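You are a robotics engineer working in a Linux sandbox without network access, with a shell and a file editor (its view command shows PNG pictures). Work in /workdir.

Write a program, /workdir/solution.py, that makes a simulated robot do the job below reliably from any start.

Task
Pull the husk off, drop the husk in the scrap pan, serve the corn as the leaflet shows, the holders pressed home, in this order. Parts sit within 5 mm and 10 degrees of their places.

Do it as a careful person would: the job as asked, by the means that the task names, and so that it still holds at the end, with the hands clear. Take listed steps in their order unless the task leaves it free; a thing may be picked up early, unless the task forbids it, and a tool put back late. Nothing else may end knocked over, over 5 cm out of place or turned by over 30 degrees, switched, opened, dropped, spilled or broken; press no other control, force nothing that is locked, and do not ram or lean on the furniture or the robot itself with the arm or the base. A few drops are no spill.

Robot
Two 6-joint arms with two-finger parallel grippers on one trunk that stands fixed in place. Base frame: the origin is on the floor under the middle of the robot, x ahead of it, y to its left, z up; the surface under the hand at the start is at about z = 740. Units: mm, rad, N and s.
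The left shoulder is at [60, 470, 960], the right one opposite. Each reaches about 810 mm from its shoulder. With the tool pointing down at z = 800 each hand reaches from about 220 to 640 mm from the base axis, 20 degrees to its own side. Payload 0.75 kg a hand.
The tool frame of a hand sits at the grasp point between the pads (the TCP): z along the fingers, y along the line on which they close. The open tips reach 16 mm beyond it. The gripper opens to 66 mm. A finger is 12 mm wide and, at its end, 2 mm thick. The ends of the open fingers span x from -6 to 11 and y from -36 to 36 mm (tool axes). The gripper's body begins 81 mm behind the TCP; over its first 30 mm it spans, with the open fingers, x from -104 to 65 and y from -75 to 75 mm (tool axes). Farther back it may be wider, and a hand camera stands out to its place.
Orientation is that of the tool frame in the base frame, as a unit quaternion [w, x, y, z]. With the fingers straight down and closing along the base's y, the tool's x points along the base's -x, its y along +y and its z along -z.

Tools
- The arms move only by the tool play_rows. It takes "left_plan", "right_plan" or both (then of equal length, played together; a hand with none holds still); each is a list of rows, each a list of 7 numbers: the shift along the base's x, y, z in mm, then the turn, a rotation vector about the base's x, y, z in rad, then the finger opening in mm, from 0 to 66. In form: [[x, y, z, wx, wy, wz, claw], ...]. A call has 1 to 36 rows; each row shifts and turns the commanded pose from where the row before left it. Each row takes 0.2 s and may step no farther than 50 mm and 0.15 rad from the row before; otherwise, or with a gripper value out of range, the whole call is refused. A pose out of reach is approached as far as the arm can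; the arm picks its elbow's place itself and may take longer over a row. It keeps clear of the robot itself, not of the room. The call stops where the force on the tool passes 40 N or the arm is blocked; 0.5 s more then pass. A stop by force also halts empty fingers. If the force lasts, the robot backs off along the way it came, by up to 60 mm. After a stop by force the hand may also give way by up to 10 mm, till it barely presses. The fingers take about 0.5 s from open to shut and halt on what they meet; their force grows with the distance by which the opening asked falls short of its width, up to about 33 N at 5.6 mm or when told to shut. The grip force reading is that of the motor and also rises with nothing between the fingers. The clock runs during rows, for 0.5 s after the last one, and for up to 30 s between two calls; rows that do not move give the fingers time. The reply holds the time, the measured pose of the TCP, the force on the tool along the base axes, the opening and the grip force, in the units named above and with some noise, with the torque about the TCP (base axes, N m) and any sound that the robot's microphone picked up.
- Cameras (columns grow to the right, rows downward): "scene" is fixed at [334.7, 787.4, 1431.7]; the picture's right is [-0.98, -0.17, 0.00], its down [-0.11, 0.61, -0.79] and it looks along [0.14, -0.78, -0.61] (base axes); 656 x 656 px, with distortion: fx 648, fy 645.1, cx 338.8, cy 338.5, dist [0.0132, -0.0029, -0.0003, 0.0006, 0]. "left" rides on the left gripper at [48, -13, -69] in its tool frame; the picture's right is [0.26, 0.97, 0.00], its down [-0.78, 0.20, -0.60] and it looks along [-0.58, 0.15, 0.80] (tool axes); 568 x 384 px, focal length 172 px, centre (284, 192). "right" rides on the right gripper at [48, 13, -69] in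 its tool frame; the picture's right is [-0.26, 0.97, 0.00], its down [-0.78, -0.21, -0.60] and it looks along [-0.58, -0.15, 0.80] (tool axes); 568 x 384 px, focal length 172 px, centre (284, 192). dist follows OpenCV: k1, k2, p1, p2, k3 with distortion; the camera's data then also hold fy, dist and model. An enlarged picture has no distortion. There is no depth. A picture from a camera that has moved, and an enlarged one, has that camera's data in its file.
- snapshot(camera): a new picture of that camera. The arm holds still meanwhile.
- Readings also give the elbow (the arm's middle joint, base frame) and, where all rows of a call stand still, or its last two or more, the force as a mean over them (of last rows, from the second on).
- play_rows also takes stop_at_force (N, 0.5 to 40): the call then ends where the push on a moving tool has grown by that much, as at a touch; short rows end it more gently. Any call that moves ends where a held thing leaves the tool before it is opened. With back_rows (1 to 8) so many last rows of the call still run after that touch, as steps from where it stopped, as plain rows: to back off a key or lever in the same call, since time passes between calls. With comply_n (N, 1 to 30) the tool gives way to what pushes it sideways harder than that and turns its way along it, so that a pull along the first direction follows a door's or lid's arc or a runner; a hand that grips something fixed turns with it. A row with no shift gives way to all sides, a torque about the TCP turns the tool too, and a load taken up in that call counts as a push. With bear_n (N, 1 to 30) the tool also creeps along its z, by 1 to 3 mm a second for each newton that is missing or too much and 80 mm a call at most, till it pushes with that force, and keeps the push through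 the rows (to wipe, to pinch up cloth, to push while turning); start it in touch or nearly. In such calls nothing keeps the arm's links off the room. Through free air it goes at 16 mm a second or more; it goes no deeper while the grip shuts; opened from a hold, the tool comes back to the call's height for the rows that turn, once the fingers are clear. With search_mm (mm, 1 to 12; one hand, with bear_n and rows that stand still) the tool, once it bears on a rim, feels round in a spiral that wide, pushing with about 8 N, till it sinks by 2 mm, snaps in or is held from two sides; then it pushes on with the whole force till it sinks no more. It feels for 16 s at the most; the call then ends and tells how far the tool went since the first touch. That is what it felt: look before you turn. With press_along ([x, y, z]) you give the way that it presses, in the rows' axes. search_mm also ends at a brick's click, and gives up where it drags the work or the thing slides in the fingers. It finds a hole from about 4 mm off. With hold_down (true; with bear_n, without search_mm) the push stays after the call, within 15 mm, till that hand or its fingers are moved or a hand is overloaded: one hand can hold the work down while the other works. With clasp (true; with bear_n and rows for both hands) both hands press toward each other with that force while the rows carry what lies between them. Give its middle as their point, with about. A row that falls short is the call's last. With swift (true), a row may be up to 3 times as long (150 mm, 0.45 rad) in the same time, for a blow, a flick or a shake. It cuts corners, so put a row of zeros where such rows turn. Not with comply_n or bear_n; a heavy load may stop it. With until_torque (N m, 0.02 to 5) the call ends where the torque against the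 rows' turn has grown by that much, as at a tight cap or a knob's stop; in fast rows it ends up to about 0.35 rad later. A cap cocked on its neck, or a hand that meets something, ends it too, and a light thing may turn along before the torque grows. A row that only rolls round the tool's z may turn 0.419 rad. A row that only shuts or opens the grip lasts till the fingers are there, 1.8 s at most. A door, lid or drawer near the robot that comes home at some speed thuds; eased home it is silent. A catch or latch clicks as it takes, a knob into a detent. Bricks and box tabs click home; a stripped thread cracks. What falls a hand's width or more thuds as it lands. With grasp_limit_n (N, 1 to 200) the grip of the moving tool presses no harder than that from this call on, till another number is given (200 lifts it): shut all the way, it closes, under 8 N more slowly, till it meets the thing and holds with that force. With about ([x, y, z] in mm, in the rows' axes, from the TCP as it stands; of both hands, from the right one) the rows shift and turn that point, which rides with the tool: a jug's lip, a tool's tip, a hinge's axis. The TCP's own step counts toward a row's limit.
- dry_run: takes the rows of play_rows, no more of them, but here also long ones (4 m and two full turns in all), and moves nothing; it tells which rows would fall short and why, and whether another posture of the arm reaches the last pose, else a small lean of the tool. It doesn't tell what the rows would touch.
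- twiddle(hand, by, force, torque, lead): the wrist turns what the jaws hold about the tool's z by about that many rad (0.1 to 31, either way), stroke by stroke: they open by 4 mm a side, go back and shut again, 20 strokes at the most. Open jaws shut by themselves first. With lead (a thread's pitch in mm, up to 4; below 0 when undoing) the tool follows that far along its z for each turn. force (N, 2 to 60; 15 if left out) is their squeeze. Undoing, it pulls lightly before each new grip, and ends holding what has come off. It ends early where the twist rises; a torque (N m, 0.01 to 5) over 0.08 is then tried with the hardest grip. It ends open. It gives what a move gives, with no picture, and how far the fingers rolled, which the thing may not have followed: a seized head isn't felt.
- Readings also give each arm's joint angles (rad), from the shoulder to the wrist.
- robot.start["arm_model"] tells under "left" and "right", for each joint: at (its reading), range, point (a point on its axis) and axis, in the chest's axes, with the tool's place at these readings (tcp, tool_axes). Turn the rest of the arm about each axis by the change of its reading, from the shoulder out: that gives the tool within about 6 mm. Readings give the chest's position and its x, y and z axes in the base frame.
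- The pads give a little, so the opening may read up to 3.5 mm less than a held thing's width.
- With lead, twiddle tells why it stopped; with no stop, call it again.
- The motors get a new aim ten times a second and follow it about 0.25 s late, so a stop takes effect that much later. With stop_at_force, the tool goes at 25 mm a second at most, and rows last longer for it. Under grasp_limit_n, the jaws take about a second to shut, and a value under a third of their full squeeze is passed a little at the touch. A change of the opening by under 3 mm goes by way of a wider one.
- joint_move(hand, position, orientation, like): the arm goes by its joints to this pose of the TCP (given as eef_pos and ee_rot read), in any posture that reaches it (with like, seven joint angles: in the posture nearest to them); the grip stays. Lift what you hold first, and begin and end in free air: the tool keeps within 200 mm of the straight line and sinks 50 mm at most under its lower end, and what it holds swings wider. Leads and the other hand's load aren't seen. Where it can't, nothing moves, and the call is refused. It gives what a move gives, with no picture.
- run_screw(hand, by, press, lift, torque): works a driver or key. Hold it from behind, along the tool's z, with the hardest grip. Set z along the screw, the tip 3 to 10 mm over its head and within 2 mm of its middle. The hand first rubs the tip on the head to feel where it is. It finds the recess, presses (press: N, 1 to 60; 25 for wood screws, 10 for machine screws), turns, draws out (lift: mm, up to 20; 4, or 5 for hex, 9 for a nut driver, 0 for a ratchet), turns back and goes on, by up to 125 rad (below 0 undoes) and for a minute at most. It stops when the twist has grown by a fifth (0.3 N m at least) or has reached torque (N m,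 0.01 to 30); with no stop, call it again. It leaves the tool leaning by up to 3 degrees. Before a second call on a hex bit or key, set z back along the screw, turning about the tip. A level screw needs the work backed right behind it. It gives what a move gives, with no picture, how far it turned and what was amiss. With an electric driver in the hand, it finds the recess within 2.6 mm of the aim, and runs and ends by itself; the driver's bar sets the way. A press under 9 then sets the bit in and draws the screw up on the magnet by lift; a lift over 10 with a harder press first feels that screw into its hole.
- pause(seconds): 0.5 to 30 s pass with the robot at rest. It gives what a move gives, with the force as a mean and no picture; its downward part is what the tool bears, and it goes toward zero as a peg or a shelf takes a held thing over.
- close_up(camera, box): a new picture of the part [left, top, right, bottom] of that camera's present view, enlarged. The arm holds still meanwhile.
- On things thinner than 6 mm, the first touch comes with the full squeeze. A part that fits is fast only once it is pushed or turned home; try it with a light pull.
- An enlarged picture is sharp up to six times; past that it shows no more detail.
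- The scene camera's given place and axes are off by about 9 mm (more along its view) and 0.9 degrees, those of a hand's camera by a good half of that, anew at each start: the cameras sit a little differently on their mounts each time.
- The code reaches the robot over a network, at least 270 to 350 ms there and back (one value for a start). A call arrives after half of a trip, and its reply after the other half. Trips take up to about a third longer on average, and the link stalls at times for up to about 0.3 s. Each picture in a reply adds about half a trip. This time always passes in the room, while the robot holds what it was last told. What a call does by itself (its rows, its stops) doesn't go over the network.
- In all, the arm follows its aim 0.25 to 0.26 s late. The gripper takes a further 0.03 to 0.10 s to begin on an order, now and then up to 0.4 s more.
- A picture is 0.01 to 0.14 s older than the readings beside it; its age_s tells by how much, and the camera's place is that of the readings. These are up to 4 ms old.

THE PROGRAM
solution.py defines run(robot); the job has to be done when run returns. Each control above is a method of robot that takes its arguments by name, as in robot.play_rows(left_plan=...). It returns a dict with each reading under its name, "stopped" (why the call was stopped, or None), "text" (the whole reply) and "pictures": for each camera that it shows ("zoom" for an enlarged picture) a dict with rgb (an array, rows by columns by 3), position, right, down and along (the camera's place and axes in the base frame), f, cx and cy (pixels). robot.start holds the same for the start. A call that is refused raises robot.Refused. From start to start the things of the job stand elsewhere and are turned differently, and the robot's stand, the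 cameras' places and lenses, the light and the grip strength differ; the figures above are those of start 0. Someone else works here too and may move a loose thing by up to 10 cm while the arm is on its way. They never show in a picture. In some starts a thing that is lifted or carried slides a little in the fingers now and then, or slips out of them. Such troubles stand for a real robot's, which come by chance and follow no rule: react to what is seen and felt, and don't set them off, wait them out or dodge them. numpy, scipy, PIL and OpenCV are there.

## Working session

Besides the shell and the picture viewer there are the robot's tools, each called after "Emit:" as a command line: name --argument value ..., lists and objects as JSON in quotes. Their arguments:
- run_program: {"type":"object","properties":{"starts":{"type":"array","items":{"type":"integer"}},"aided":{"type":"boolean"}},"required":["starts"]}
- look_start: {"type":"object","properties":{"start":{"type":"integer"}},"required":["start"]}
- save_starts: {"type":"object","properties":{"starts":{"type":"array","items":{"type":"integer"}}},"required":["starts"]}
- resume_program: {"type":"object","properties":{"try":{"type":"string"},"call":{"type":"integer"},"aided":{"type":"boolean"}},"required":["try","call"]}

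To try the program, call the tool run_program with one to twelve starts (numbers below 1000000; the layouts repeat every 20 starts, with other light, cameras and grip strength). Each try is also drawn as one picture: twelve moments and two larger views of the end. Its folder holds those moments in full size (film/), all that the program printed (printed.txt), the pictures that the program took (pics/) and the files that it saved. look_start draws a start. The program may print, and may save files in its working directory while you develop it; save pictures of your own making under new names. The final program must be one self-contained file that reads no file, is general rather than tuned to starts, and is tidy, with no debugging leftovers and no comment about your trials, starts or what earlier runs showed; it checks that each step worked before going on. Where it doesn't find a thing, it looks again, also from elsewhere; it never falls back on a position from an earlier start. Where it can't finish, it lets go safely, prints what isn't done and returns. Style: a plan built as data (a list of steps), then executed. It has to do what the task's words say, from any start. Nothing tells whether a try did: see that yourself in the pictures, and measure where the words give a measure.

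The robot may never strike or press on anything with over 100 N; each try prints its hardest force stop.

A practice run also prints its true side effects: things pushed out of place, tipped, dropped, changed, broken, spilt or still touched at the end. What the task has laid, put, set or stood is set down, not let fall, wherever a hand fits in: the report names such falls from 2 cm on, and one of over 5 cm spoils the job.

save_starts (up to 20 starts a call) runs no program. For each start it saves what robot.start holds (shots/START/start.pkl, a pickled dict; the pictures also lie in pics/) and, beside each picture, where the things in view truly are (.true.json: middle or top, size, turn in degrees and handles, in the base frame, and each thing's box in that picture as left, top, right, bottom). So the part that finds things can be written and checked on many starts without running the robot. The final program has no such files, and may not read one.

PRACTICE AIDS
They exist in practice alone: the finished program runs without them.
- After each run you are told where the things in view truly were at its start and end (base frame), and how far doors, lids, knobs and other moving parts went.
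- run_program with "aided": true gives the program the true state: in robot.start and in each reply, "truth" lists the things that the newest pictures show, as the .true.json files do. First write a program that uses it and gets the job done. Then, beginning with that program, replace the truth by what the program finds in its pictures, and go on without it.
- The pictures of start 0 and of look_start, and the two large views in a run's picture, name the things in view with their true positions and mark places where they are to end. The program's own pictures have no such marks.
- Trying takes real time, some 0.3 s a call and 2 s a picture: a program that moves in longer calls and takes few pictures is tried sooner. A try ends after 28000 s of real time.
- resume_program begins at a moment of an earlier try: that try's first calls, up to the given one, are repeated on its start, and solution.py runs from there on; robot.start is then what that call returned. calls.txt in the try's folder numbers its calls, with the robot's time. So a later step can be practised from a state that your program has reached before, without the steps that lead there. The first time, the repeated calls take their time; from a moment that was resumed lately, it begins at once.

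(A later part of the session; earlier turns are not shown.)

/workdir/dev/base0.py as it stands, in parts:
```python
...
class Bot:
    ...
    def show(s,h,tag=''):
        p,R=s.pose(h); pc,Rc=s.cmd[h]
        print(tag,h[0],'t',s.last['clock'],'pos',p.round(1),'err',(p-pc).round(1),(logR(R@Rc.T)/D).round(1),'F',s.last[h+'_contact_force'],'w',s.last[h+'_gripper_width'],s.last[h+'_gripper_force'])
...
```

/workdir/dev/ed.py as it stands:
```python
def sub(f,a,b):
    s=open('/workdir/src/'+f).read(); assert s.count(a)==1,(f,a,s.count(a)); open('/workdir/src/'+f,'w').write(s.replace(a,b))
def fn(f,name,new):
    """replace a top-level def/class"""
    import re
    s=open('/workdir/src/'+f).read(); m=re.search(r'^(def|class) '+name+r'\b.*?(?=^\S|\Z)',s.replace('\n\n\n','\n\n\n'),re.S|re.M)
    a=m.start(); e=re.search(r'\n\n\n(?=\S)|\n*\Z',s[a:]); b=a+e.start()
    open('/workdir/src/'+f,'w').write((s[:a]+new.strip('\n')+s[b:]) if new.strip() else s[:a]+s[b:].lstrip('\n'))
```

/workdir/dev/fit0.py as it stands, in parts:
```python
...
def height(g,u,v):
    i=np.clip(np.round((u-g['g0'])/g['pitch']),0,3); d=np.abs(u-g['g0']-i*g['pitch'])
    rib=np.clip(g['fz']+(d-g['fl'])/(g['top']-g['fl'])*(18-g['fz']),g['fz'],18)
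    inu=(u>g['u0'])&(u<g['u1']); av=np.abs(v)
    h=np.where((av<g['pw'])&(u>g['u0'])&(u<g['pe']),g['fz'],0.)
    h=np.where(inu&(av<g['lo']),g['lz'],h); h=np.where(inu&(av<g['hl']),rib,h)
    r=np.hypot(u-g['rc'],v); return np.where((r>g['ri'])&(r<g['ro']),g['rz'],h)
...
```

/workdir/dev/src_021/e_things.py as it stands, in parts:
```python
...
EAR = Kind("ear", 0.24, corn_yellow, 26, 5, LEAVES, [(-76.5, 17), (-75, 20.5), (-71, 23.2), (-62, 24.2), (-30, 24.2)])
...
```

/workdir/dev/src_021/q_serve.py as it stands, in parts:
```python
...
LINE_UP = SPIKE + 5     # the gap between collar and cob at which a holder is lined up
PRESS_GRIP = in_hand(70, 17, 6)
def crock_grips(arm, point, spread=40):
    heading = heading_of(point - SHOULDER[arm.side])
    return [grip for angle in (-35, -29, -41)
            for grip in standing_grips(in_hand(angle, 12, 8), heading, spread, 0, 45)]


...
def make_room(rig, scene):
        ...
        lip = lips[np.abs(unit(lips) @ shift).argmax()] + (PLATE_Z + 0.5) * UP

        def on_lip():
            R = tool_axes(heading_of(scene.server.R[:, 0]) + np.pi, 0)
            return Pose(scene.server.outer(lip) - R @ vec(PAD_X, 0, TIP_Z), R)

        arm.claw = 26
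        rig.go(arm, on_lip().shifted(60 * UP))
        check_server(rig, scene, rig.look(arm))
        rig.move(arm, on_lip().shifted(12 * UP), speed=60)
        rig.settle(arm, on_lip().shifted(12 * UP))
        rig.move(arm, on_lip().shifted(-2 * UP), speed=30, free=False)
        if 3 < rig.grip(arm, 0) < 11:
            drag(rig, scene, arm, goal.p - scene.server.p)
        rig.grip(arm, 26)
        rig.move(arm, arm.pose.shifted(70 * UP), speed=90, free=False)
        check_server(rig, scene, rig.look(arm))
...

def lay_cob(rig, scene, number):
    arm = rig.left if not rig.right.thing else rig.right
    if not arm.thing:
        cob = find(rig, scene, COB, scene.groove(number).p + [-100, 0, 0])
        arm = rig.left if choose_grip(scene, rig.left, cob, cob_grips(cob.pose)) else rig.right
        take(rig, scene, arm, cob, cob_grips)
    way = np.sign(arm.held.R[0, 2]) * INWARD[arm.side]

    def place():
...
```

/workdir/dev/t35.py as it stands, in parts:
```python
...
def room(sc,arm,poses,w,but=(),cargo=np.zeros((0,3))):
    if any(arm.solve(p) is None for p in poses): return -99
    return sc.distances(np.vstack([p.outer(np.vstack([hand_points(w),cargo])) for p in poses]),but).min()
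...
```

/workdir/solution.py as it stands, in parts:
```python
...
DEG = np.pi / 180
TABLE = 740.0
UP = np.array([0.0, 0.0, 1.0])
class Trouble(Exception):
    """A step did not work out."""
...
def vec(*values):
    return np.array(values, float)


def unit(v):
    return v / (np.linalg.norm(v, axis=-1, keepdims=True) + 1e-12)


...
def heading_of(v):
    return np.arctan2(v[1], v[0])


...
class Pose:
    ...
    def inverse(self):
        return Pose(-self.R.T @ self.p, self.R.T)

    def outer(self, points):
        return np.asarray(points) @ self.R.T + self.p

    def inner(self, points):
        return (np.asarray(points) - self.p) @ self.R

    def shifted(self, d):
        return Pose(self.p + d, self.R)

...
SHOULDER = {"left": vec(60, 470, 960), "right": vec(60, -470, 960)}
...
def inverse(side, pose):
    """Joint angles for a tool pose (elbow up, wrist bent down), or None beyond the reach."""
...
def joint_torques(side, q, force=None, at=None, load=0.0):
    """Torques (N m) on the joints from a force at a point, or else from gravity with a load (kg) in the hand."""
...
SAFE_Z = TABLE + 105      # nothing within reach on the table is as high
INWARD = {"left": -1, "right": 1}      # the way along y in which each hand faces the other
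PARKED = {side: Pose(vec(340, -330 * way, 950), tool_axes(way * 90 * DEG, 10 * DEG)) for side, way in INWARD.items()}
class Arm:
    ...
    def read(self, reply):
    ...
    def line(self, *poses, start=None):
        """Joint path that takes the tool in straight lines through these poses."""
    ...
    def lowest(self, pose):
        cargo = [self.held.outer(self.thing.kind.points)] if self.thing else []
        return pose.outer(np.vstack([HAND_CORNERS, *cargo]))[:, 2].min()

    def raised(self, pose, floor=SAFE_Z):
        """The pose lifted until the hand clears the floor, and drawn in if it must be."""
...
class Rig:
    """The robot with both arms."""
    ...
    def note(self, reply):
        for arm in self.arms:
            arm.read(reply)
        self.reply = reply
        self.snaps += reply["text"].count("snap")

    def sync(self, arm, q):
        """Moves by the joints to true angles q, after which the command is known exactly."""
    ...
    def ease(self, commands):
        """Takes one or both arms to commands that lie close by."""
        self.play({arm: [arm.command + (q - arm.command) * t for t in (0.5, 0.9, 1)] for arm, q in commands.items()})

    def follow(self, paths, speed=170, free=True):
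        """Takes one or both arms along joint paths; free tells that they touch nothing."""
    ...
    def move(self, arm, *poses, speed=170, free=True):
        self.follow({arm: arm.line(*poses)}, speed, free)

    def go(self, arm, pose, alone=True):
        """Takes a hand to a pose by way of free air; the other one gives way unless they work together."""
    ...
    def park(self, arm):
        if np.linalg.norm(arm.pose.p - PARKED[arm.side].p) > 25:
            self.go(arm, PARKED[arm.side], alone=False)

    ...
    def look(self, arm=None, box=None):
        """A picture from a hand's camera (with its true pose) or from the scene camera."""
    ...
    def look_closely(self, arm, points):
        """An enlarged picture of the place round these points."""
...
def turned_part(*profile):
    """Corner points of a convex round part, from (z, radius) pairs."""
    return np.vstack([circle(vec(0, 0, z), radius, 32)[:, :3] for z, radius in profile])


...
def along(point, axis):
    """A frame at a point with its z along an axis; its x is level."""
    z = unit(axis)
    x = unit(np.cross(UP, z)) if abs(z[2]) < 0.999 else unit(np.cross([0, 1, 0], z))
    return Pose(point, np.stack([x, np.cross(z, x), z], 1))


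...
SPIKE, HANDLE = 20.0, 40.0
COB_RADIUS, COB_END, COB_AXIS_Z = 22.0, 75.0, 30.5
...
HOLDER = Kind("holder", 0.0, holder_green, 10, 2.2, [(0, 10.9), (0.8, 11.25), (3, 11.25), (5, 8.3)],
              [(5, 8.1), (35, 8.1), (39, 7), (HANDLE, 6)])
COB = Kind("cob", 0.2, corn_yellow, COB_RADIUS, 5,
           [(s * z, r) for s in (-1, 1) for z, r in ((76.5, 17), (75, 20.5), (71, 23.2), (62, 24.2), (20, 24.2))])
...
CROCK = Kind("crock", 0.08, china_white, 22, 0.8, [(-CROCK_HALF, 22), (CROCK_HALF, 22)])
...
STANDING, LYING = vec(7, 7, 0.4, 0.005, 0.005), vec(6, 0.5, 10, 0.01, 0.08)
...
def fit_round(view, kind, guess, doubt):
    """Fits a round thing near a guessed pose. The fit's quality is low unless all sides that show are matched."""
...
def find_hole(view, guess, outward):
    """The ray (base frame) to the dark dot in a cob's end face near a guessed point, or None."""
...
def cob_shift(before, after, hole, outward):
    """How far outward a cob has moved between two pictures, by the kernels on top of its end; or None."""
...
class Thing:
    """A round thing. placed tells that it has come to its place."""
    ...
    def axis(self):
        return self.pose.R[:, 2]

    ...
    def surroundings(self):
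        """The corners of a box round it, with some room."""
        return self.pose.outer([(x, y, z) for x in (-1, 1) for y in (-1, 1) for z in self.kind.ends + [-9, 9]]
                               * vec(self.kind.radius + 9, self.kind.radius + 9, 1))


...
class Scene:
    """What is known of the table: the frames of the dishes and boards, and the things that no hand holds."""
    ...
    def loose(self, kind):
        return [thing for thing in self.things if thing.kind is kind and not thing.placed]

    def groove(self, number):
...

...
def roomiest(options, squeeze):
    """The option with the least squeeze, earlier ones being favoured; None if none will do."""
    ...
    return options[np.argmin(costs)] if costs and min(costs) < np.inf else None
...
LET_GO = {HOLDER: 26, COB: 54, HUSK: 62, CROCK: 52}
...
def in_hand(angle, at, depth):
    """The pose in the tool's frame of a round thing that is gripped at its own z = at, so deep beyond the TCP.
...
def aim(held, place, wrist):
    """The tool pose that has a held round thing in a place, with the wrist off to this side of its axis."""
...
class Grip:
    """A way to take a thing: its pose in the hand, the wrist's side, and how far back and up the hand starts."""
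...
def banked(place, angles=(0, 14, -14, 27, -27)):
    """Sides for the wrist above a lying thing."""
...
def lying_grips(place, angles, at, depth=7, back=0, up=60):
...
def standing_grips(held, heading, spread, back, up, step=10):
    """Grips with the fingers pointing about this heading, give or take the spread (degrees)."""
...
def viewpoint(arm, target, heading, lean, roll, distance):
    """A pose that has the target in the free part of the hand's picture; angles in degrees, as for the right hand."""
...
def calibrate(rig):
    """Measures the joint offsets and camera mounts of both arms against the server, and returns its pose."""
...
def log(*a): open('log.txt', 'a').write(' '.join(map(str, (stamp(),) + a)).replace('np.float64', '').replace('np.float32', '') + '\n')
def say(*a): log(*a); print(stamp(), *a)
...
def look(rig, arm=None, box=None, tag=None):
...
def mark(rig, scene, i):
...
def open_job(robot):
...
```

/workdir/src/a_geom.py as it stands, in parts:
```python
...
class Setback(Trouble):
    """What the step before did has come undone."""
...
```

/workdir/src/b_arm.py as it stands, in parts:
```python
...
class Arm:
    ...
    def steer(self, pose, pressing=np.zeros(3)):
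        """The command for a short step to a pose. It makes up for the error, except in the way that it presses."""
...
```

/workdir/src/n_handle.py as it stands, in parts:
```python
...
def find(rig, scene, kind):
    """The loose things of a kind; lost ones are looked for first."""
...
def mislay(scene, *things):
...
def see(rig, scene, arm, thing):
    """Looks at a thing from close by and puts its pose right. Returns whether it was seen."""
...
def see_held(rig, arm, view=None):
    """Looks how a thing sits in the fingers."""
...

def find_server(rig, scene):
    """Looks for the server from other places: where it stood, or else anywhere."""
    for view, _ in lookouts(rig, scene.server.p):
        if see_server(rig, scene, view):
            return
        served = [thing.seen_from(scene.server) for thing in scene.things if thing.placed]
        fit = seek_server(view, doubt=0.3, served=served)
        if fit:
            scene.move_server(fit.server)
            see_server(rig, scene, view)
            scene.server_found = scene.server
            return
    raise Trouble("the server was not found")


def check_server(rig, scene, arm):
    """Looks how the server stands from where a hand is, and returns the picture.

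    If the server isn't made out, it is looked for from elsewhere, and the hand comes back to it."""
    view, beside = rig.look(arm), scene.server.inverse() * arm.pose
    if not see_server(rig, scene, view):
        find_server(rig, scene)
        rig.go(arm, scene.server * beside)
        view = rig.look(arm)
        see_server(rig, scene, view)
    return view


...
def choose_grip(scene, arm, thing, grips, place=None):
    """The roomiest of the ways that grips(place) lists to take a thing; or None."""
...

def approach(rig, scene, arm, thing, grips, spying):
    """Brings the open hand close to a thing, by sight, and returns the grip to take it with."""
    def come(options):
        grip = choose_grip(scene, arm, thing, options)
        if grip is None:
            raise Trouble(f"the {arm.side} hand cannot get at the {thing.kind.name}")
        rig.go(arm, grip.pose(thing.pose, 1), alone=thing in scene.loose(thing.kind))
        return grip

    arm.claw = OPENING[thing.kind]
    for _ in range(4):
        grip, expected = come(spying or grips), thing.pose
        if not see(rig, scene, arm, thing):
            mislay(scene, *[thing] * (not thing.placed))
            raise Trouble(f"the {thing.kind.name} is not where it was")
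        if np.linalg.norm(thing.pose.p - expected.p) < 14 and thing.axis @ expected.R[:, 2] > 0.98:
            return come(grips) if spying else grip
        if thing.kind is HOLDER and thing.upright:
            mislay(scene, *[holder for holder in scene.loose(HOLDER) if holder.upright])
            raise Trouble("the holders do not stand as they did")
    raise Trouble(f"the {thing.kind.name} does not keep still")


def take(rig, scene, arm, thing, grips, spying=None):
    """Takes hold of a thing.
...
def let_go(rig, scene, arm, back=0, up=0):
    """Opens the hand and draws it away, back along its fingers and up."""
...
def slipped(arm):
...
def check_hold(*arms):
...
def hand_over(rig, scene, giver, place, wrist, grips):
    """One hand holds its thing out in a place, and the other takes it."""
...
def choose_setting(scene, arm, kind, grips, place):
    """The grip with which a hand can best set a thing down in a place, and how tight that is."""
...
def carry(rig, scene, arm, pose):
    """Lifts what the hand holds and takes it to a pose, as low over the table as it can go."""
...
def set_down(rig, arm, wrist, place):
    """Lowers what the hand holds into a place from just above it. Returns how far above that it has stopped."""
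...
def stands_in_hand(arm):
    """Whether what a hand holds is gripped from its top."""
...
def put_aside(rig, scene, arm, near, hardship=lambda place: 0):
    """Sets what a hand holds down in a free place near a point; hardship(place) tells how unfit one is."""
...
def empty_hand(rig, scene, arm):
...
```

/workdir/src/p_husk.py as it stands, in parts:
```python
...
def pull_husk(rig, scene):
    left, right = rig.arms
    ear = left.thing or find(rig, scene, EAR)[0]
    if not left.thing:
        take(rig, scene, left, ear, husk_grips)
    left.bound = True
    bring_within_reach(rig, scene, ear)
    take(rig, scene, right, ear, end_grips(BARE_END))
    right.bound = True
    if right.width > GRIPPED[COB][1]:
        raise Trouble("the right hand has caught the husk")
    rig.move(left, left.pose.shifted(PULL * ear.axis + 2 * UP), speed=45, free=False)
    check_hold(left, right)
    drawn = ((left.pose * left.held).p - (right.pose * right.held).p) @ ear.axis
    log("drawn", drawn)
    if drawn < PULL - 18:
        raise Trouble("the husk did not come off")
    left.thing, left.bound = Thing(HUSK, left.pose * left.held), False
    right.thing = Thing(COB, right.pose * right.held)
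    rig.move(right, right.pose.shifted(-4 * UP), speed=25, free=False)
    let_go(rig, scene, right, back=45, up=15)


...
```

```bash
cd /workdir; python3 - <<'E'
exec(open('/workdir/dev/ed.py').read())
sub('p_husk.py','''    ear = left.thing or find(rig, scene, EAR)[0]
    if not left.thing:
        take(rig, scene, left, ear, husk_grips)
''','''    empty_hand(rig, scene, left)
    ear = find(rig, scene, EAR)[0]
    take(rig, scene, left, ear, husk_grips)
''')
f='q_serve.py'
fn(f,'find_server',''); fn(f,'check_server','')
s=open('/workdir/src/'+f).read().replace('check_server(rig, scene, rig.look(arm))','check_server(rig, scene, arm)')
s=s[:s.index('def lay_cob')]+'''def check_laid(rig, scene, arm, cob, number, leeway):
    """Looks whether a cob lies in its groove, no farther than the leeway from the middle."""
    check_server(rig, scene, arm)
    cob.placed = False
    if not see(rig, scene, arm, cob):
        mislay(scene, cob)
        return False
    ends = scene.groove(number).inner(cob.pose.outer([(0, 0, -COB_END), (0, 0, COB_END)]))
    log("cob off", ends[:, 0], ends[:, 2].mean())
    cob.placed = np.abs(ends[:, 0]).max() < 6 and abs(ends[:, 2].mean()) < leeway
    return cob.placed


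def lay_cob(rig, scene, number):
    for arm in rig.arms:
        if arm.thing and arm.thing.kind is not COB:
            empty_hand(rig, scene, arm)
    if not rig.left.thing and not rig.right.thing:
        near = scene.groove(number).p - 100 * scene.server.R[:, 0]
        cobs = sorted(find(rig, scene, COB), key=lambda cob: np.linalg.norm(cob.pose.p - near))
        take(rig, scene, *first_in_reach(scene, rig.arms, cobs, cob_grips), cob_grips)
    arm = rig.left if rig.left.thing else rig.right
    way = np.sign(arm.held.R[0, 2]) * INWARD[arm.side]

    def place():
        return along(scene.groove(number).p, way * scene.server.R[:, 1])

    grips = [Grip(arm.held, wrist) for wrist in banked(place(), (0, 8, -8, 16, -16))]
    grip, _ = choose_setting(scene, arm, COB, grips, place())
    if grip is None:
        empty_hand(rig, scene, arm)
        raise Trouble(f"the {arm.side} hand cannot reach groove {number + 1}")
    carry(rig, scene, arm, grip.pose(place()).shifted(28 * UP))
    see_held(rig, arm, check_server(rig, scene, arm))
    set_down(rig, arm, grip.wrist, place())
    cob = let_go(rig, scene, arm, up=65)
    cob.pose = place()
    if not check_laid(rig, scene, arm, cob, number, 4.2):
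        raise Trouble("the cob does not lie in the middle of its groove")
    scene.served.append(cob)


# ---------------------------------------------------------------- the crock

def fetch_crock(rig, scene, arm, held):
    """Gets the crock into this hand, to be held so. If it is out of its reach, the other hand brings it nearer."""
    other = rig.other(arm)

    def grips(place):
        return standing_grips(held, heading_of(place.p - SHOULDER[arm.side]), 40, 0, 45)

    if not other.thing:
        if not any(thing.kind is CROCK for thing in scene.things + scene.lost):
            scene.lost.append(Thing(CROCK, scene.tray.shifted(-100 * scene.tray.R[:, 1])))
        crock = find(rig, scene, CROCK)[0]
        if not choose_grip(scene, arm, crock, grips):
            take(rig, scene, other, crock, lambda place: crock_grips(other, place.p, 30))
    if other.thing:
        put_aside(rig, scene, other, vec(300, -100 * INWARD[arm.side], 0),
                  lambda place: choose_setting(scene, arm, CROCK, grips(place), place)[1])
    take(rig, scene, arm, find(rig, scene, CROCK)[0], grips)


def set_crock(rig, scene):
    ring = scene.ring()
    settings = {arm: choose_setting(scene, arm, CROCK, crock_grips(arm, ring.p), ring) for arm in rig.arms}
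    arm = min(rig.arms, key=lambda arm: settings[arm][1] + 25 * (arm is rig.left))
    grip = settings[arm][0]
    log("crock by", arm.side, [round(s[1]) if s[0] else None for s in settings.values()])
    if grip is None:
        raise Trouble("neither hand reaches the ring")
    if not arm.thing:
        fetch_crock(rig, scene, arm, grip.held)
    carry(rig, scene, arm, aim(arm.held, ring, grip.wrist).shifted(60 * UP + 50 * grip.wrist))
    check_server(rig, scene, arm)
    for shift in ((0, 0), (0, 0), (2, 0), (-2, 0), (0, 2), (0, -2)):
        see_held(rig, arm)
        ring = scene.ring().shifted(vec(*shift, 0))
        if set_down(rig, arm, grip.wrist, ring) < 3:
            break
        rig.move(arm, aim(arm.held, ring, grip.wrist).shifted(26 * UP), speed=40)
    crock = let_go(rig, scene, arm, up=50)
    crock.pose = scene.ring()
    check_server(rig, scene, arm)
    if not see(rig, scene, arm, crock):
        mislay(scene, crock)
        raise Trouble("the crock is not seen in the ring")
    log("crock off", crock.pose.p - scene.ring().p)
    if np.linalg.norm(crock.pose.p - scene.ring().p) > 3.5:
        raise Trouble("the crock does not sit in the ring")
    crock.placed = True
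'''
open('/workdir/src/'+f,'w').write(s)
sub('n_handle.py','''def approach(rig''','''def first_in_reach(scene, arms, things, grips):
    """The first of these things that one of these hands can take, with that hand."""
    for thing, arm in itertools.product(things, arms):
        if choose_grip(scene, arm, thing, grips):
            return arm, thing
    raise Trouble("what is needed next is out of reach")


def approach(rig''')
E
cat > src/r_holders.py <<'E'


# ---------------------------------------------------------------- the holders

GIVE = vec(10, 4.8, 4.3, 20, 10.5, 25) / 1000      # rad by which the joints yield to 1 N m
RISES = (0, -1.5, 1.5, 0, 3, -3, 0.8, -0.8, 4.5)   # heights at which a spike is tried, from the likeliest one
TEST_DEPTH = 5.0                                   # how far a spike is sent to find out whether it goes in


def top_grips(scene):
    return lambda place: standing_grips(in_hand(-37, 37, 8), heading_of(scene.block.R[:, 1]), 20, 0, 35)


def side_grips(place):
    return [grip for angle in (68, 65) for grip in standing_grips(in_hand(angle, 21, 7), -35 * DEG, 30, 10, 30, 5)]


def floor_grips(place):
    return lying_grips(place, (70, 62, 78), 17, depth=9.5, up=45)


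def draw_holder(rig, scene, grips, far):
    """The right hand draws a holder out of the block: from the leftmost row, the far or the near one."""
    def turn_of(holder):
        x, y, _ = scene.block.inner(holder.pose.p)
        return -y - (0.2 if far else -0.2) * x

    holders = sorted((holder for holder in scene.loose(HOLDER) if holder.upright), key=turn_of)
    take(rig, scene, *first_in_reach(scene, [rig.right], holders, grips), grips, top_grips(scene))
    rig.move(rig.right, rig.right.pose.shifted(35 * UP), speed=50, free=False)
    check_hold(rig.right)


def fetch_holder(rig, scene, arm):
    """Gets a holder into a hand, crosswise. The left one is passed those from the block by the right one."""
    right = rig.right
    if not (right.thing and stands_in_hand(right)):
        for holder in find(rig, scene, HOLDER):
            if not holder.upright and choose_grip(scene, arm, holder, floor_grips):
                return take(rig, scene, arm, holder, floor_grips)
        if arm is right:
            return draw_holder(rig, scene, side_grips, far=False)
        empty_hand(rig, scene, right)
        draw_holder(rig, scene, top_grips(scene), far=True)
    hand_over(rig, scene, right, along(vec(370, 120, 860), vec(0, -np.sin(16 * DEG), np.cos(16 * DEG))), vec(0, -1, 0),
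              lambda place: [Grip(in_hand(70, 13, 9), unit(np.cross(place.R[:, 2], [1, 0, 0])), back=35)])


class End:
    """One end of a cob, and the hand that presses a holder into it.

    Gaps are those between the collar and the end face as it was first seen."""

    def __init__(self, arm, cob):
        self.arm, self.cob = arm, cob
        self.out = -INWARD[arm.side] * np.sign(cob.axis[1]) * unit(cob.axis * [1, 1, 0])
        self.hole = vec(*cob.pose.p[:2], TABLE + COB_AXIS_Z) + COB_END * self.out
        self.wrist, self.lift = UP, np.zeros(3)      # the side on which the wrist is; how far over the hole it aims
        self.moved = None                            # how far the face has gone outward since it was first seen
        self.picture = self.pictured = None          # the end before the spike touched it, and how far it had moved
        self.force = 0.0

    def pose(self, gap, shift=0):
        return aim(self.arm.held, along(self.hole + gap * self.out + shift, self.out), self.wrist)

    @property
    def gap(self):
        return ((self.arm.pose * self.arm.held).p - self.hole) @ self.out

    @property
    def entered(self):
        return self.arm.side in self.cob.holders

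    def choose_wrist(self, rig, scene):
        """Leans the hand so that it has room. A holder that sits too badly for that is laid down to be taken anew."""
        def squeeze(wrist):
            self.wrist = wrist
            return scene.squeeze(self.arm, [self.pose(LINE_UP), self.pose(4)], self.arm.width, scene.served)

        self.wrist = roomiest(banked(along(self.hole, self.out), (0, 6, -6, 12, -12, 18, -18)), squeeze)
        if self.wrist is None:
            empty_hand(rig, scene, self.arm)
            raise Trouble(f"the {self.arm.side} hand has no room beside the cob")

    def come_near(self, rig, scene):
        arm = self.arm
        self.choose_wrist(rig, scene)
        rig.go(arm, self.pose(LINE_UP + 3, 32 * UP), alone=False)
        check_hold(arm)
        see_held(rig, arm)
        self.choose_wrist(rig, scene)
        log("wrist", self.wrist * 57, arm.held.p)
        rig.move(arm, self.pose(LINE_UP + 4, 32 * UP), self.pose(LINE_UP + 2), speed=50)
        check_hold(arm)

    def take_hold(self, rig, scene):
        """Grips the holder that already sticks in this end."""
        take(rig, scene, self.arm, self.cob.holders[self.arm.side],
             lambda place: [Grip(PRESS_GRIP, wrist, up=50) for wrist in banked(place, (0, 6, -6, 12, -12))])
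        self.arm.bound, self.moved, self.wrist = True, 0.0, -self.arm.pose.R[:, 2]
        self.hole = (self.arm.pose * self.arm.held).p - self.gap * self.out

    def see_hole(self, rig):
        """Looks at the holder and the hole in one picture, from farther back if the hole does not show."""
        arm, guess = self.arm, self.hole + (self.moved or 0) * self.out
        face = along(guess, self.out).outer(turned_part((0, 24)))
        for _ in range(3):
            arm.thing.pose = arm.pose * arm.held
            view = rig.look_closely(arm, np.vstack([arm.thing.surroundings(), face]))
            see_held(rig, arm, view)
            ray = find_hole(view, guess, self.out)
            if ray is not None:
                hole = view.pose.p + ray * (guess[2] - view.pose.p[2]) / ray[2]
                log("hole", arm.side, view.name[:4], hole - guess)
                self.moved = 0.0 if self.moved is None else (hole - self.hole) @ self.out
                self.hole = hole - self.moved * self.out
                return
            rig.move(arm, arm.pose.shifted(3 * self.out + 4 * UP), speed=25)
        raise Trouble(f"the {arm.side} hand does not see the hole in the cob")

    def push(self, gap, force):
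        """The command that takes the collar to this gap along the hole's axis, against a force if that isn't None."""
        arm = self.arm
        command = arm.steer(self.pose(gap, self.lift), self.out * (force is not None))
        harder, self.force = (force or 0) - self.force, force or 0
        return command + GIVE * joint_torques(arm.side, arm.aim, -harder * self.out, self.hole)

    def depth(self, rig):
        """How deep the spike is in the cob."""
        shift = cob_shift(self.picture, rig.look(self.arm), self.hole + self.pictured * self.out, self.out)
        self.moved = self.moved if shift is None else self.pictured + shift
        return SPIKE - self.gap + self.moved


def push(rig, gaps, force=None):
    rig.ease({end.arm: end.push(gap, force) for end, gap in gaps.items()})
    log("push", force and round(force), *[f"{g:.1f}:{e.gap:.1f}{((e.arm.pose * e.arm.held).p - e.hole - e.gap * e.out)[[0, 2]].round(1)}F{e.arm.force[1]}" for e, g in gaps.items()])
    check_hold(*rig.arms)


def line_up(rig, ends, rise):
    """Glides the spikes to just before their holes, and this much above them."""
    for end in ends:
        end.see_hole(rig)
        end.lift, end.force = (end.arm.rise + rise) * UP, 0.0
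    for ahead in (5.2, 3.7, 2.6, 1.8):
        push(rig, {end: end.moved + SPIKE + ahead for end in ends})
    for _ in range(3):
        astray = [end for end in ends if np.linalg.norm(np.cross(end.arm.error, end.out)) > 0.55]
        if astray:
            push(rig, {end: end.moved + SPIKE + 1.5 for end in astray})
    for end in ends:
        end.picture, end.pictured = rig.look(end.arm), end.moved


def enter(rig, ends):
    """Gets both spikes into their holes; a spike that misses is tried at another height."""
    for rise in RISES:
        outside = [end for end in ends if not end.entered]
        if not outside:
            return
        line_up(rig, outside, rise)
        for depth, force in ((0, 0), (2, 1), (TEST_DEPTH, 2)):
            push(rig, {end: end.moved + SPIKE - depth for end in outside}, force)
        for end in outside:
            depth = end.depth(rig)
            log("depth", end.arm.side, rise, round(depth, 1))
            if depth > TEST_DEPTH / 2:
                end.cob.holders[end.arm.side] = end.arm.thing
                end.arm.thing.placed = end.arm.bound = True
                end.arm.rise += 0.3 * rise
        missed = [end for end in ends if not end.entered]
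        if len(missed) == 1 and len(outside) == 2:
            for shift, force in ((3, 4), (TEST_DEPTH, 4), (TEST_DEPTH, 0)):
                push(rig, {end: SPIKE - TEST_DEPTH + (-shift if end.entered else shift) for end in ends}, force)
        for end in missed:
            end.moved = end.gap - SPIKE + (TEST_DEPTH / 2 if len(outside) == 1 else 0)
        if missed:
            rig.follow({end.arm: end.arm.line(end.pose(end.moved + LINE_UP + 2)) for end in missed}, 25, free=False)
    if not all(end.entered for end in ends):
        raise Trouble("a spike does not go into its hole")


def press_home(rig, ends, centring):
    """Presses both holders in against each other, and brings the cob to the middle of its groove meanwhile."""
    left, right = ends
    firsts = np.maximum([end.gap - end.moved for end in ends], 0)
    snaps, force, lead = rig.snaps + max(1, np.sum(firsts > 1.5)), 2.0, (left.moved - right.moved) / 2

    def press(gap):
        nonlocal lead
        gaps = np.minimum(gap, firsts)
        push(rig, {left: gaps[0] + lead, right: gaps[1] - lead}, force)
        lead = np.clip(lead + 0.5 * (centring - (left.gap - gaps[0] - right.gap + gaps[1]) / 2), -9, 9)
        return (left.gap + right.gap - gaps.sum()) / 2

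    for gap in (11, 8, 5, 2, *[0] * 10):
        behind = press(gap)
        if force >= 30 or rig.snaps >= snaps:
            break
        force = min(force + np.clip(1.2 * behind, 3 * (gap == 0), 5), 30)
    for force in (0.5 * force, 0, 0):
        press(0)


def holders_home(rig, scene, number):
    """Looks from above how a cob and its holders lie. Returns whether all three are where they belong."""
    arm, cob = rig.left, scene.served[number]
    rig.go(arm, viewpoint(arm, cob.pose.p, 90, 20, 0, 215))
    stuck, cob.holders, cob.doubted = list(cob.holders.values()), {}, False
    mislay(scene, *stuck)
    laid = check_laid(rig, scene, arm, cob, number, 9 if stuck else 5.5)
    for end in [End(hand, cob) for hand in rig.arms if stuck and cob in scene.things]:
        holder = Thing(HOLDER, along(end.hole, end.out))
        view = rig.look_closely(arm, holder.surroundings())
        fit = max((fit_round(view, HOLDER, holder.pose.shifted(gap * end.out), LYING) for gap in (0, 8, 15)),
                  key=lambda fit: fit.quality)
        log("collar", view.name[:4], round(fit.quality, 2), scene.groove(number).inner(fit.pose.p))
        if fit.quality > 0.35 and stuck:
            scene.lost.remove(stuck.pop())
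            holder.pose, holder.placed, cob.holders[end.arm.side] = fit.pose, True, holder
            scene.things += [holder] * bool(laid)
    if not laid:
        scene.served.pop()
        cob.doubted = bool(cob.holders)
        raise Setback("the cob has left its place")
    collars = [scene.groove(number).inner(holder.pose.p)[2] for holder in cob.holders.values()]
    return len(collars) == 2 and np.ptp(collars) < 2 * COB_END + 3 and abs(np.mean(collars)) < 3.8


def fit_holders(rig, scene, number):
    cob = scene.served[number]
    if cob.doubted and holders_home(rig, scene, number):
        return
    ends = [End(arm, cob) for arm in rig.arms]
    for end in ends:
        if end.entered:
            empty_hand(rig, scene, end.arm)
    for end in ends:
        if not end.entered and not end.arm.thing:
            fetch_holder(rig, scene, end.arm)
    cob.doubted = True
    for end in sorted(ends, key=lambda end: end.entered):
        (end.take_hold if end.entered else end.come_near)(rig, scene)
    enter(rig, ends)
    press_home(rig, ends, -scene.server.inner(cob.pose.p)[1])
    for end in ends:
        let_go(rig, scene, end.arm, up=55)
    cob.pose = scene.groove(number)
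    if not holders_home(rig, scene, number):
        raise Trouble("the holders are not home, or the cob is not in the middle")
E
cat > src/y_plan.py <<'E'


# ---------------------------------------------------------------- the plan

def get_ready(rig, scene):
    for arm in rig.arms:
        rig.sync(arm, inverse(arm.side, PARKED[arm.side]))
    scene.server = scene.server_found = calibrate(rig)


def clear_hands(rig, scene):
    for arm in rig.arms:
        rig.park(arm)


PLAN = [("measure the arms against the server", get_ready),
        ("find the pan and the holders", survey_right),
        ("find the cobs", survey_left),
        ("pull the husk off", pull_husk),
        ("drop the husk in the scrap pan", drop_husk),
        ("make room round the server", make_room),
        *[step for number in range(4) for step in
          ((f"lay cob {number + 1} in its groove", lay_cob, number),
           (f"press the holders of cob {number + 1} home", fit_holders, number))],
        ("set the butter crock in the ring", set_crock),
        ("take the hands clear", clear_hands)]
TRIES = 8      # for each step


def recover(rig, scene):
    """Takes stock after a step has failed: notes what has slipped, lets go of what is fast, and lifts the hands."""
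    rig.note(rig.robot.pause(seconds=0.5))
    for arm in rig.arms:
        if slipped(arm):
            thing, arm.thing, arm.bound = arm.thing, None, False
            if thing is not rig.other(arm).thing:
                thing.pose = arm.pose * arm.held
                scene.lost.append(thing)
            rig.grip(arm, LET_GO[thing.kind])
    for arm in rig.arms:
        if arm.bound:
            let_go(rig, scene, arm, up=55)
        elif not arm.thing and arm.claw < 20:
            rig.grip(arm, 26)
        if arm.lowest(arm.pose) < SAFE_Z - 10:
            rig.move(arm, arm.raised(arm.pose), speed=90, free=False)


def attempt(action, *arguments):
    """Carries an action out, and returns what went wrong, if anything."""
    rig = arguments[0]
    try:
        action(*arguments)
    except (Trouble, rig.robot.Refused) as trouble:
        log(traceback.format_exc())
        return trouble
    return None


def run(robot):
    rig, scene = Rig(robot), Scene()
    failures, index = [0] * len(PLAN), 0
    while index < len(PLAN) and failures[index] < TRIES:
        name, action, *arguments = PLAN[index]
        trouble = attempt(action, rig, scene, *arguments)
        if trouble is None:
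            index += 1
            continue
        print(f"Trouble at '{name}': {trouble}")
        failures[index] += 1
        index -= isinstance(trouble, Setback)
        attempt(recover, rig, scene)
    if index < len(PLAN):
        for arm in rig.arms:
            attempt(empty_hand, rig, scene, arm)
        attempt(clear_hands, rig, scene)
        print("Not done: " + "; ".join(name for name, *_ in PLAN[index:-1]))
    else:
        print("Done.")
E
cat > dev/r1.py <<'E'
def run(robot):
    rig, scene, index = open_job(robot)
    failures = [0] * len(PLAN)
    while index < len(PLAN) and failures[index] < DEV_TRIES:
        name, action, *arguments = PLAN[index]
        mark(rig, scene, index); log('=====', name)
        try: trouble = attempt(action, rig, scene, *arguments)
        except Exception as e:
            log(traceback.format_exc()); say('CRASH', name, repr(e)[:150]); return
        if trouble is None:
            index += 1; continue
        say('TROUBLE', name[:24], trouble); failures[index] += 1
        index -= isinstance(trouble, Setback)
        attempt(recover, rig, scene)
    say('done' if index == len(PLAN) else 'GAVE UP')
DEV_TRIES = 4
E
dev/mk.sh dev/r1.py; python3 -m pyflakes solution.py 2>/dev/null | head; sed -n 1,25p dev/t30.py | cut -c1-220
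```

```text
2396 solution.py
exec(open('lib.py').read())
def fake(side):
    a=Arm.__new__(Arm); a.side=side; a.offset=np.zeros(6); a.thing=None; return a
L,Rr=fake('left'),fake('right')
def scene_of(st):
    T=things(st); sc=Scene(); g=lambda n:[t for t in T if t['name']==n]
    s=g('corn server')[0]; sc.server=planar(*s['centre'][:2],(s['yaw']+90)*DEG)
    p=[t for t in T if t['name'].startswith('scrap')][0]; sc.pan=planar(*p.get('centre',p.get('top'))[:2],p['yaw']*DEG)
    hs=[Thing(HOLDER,along(np.array(t['centre'])-10*UP,UP)) for t in g('corn holder')]
    sc.block=row_frame(hs,90*DEG)*Pose(np.zeros(3),rot_z(-90*DEG)) if len(hs)==8 else None
    cs=sorted(g('trimmed cob'),key=lambda t:t['centre'][0]); cobs=[Thing(COB,along(np.array(t['centre']),UP)) for t in cs[1:]]
    row=row_frame(cobs,0); sc.board=row.shifted(row.R@vec(-39,48,0))
    for c in cobs: c.pose=along(c.pose.p,row.R[:,1])
    sc.things=hs+cobs+[Thing(HUSK,along(np.array(cs[0]['centre']),row.R[:,1]))]
    return sc
if __name__=='__main__':
  for st in range(20):
    try: sc=scene_of(st)
    except Exception as e: print(st,repr(e)); continue
    husk=sc.loose(HUSK)[0]; o=f'{st} n{len(sc.loose(HOLDER))} y{husk.pose.p[1]:.0f} '
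    for slide in range(0,100,10):
        P=husk.pose.shifted(-slide*husk.axis); G_=lying_grips(P,(228,222,217),-55,back=45,up=0)
        g=roomiest(G_,lambda grip: sc.squeeze(Rr,[grip.pose(P,a) for a in (0,.5,1)],62,[husk]))
        if g: o+=f'slide {slide} opt {G_.index(g)} sq {sc.squeeze(Rr,[g.pose(P)],62,[husk]):.0f} '; break
    for c in sc.loose(COB):
```

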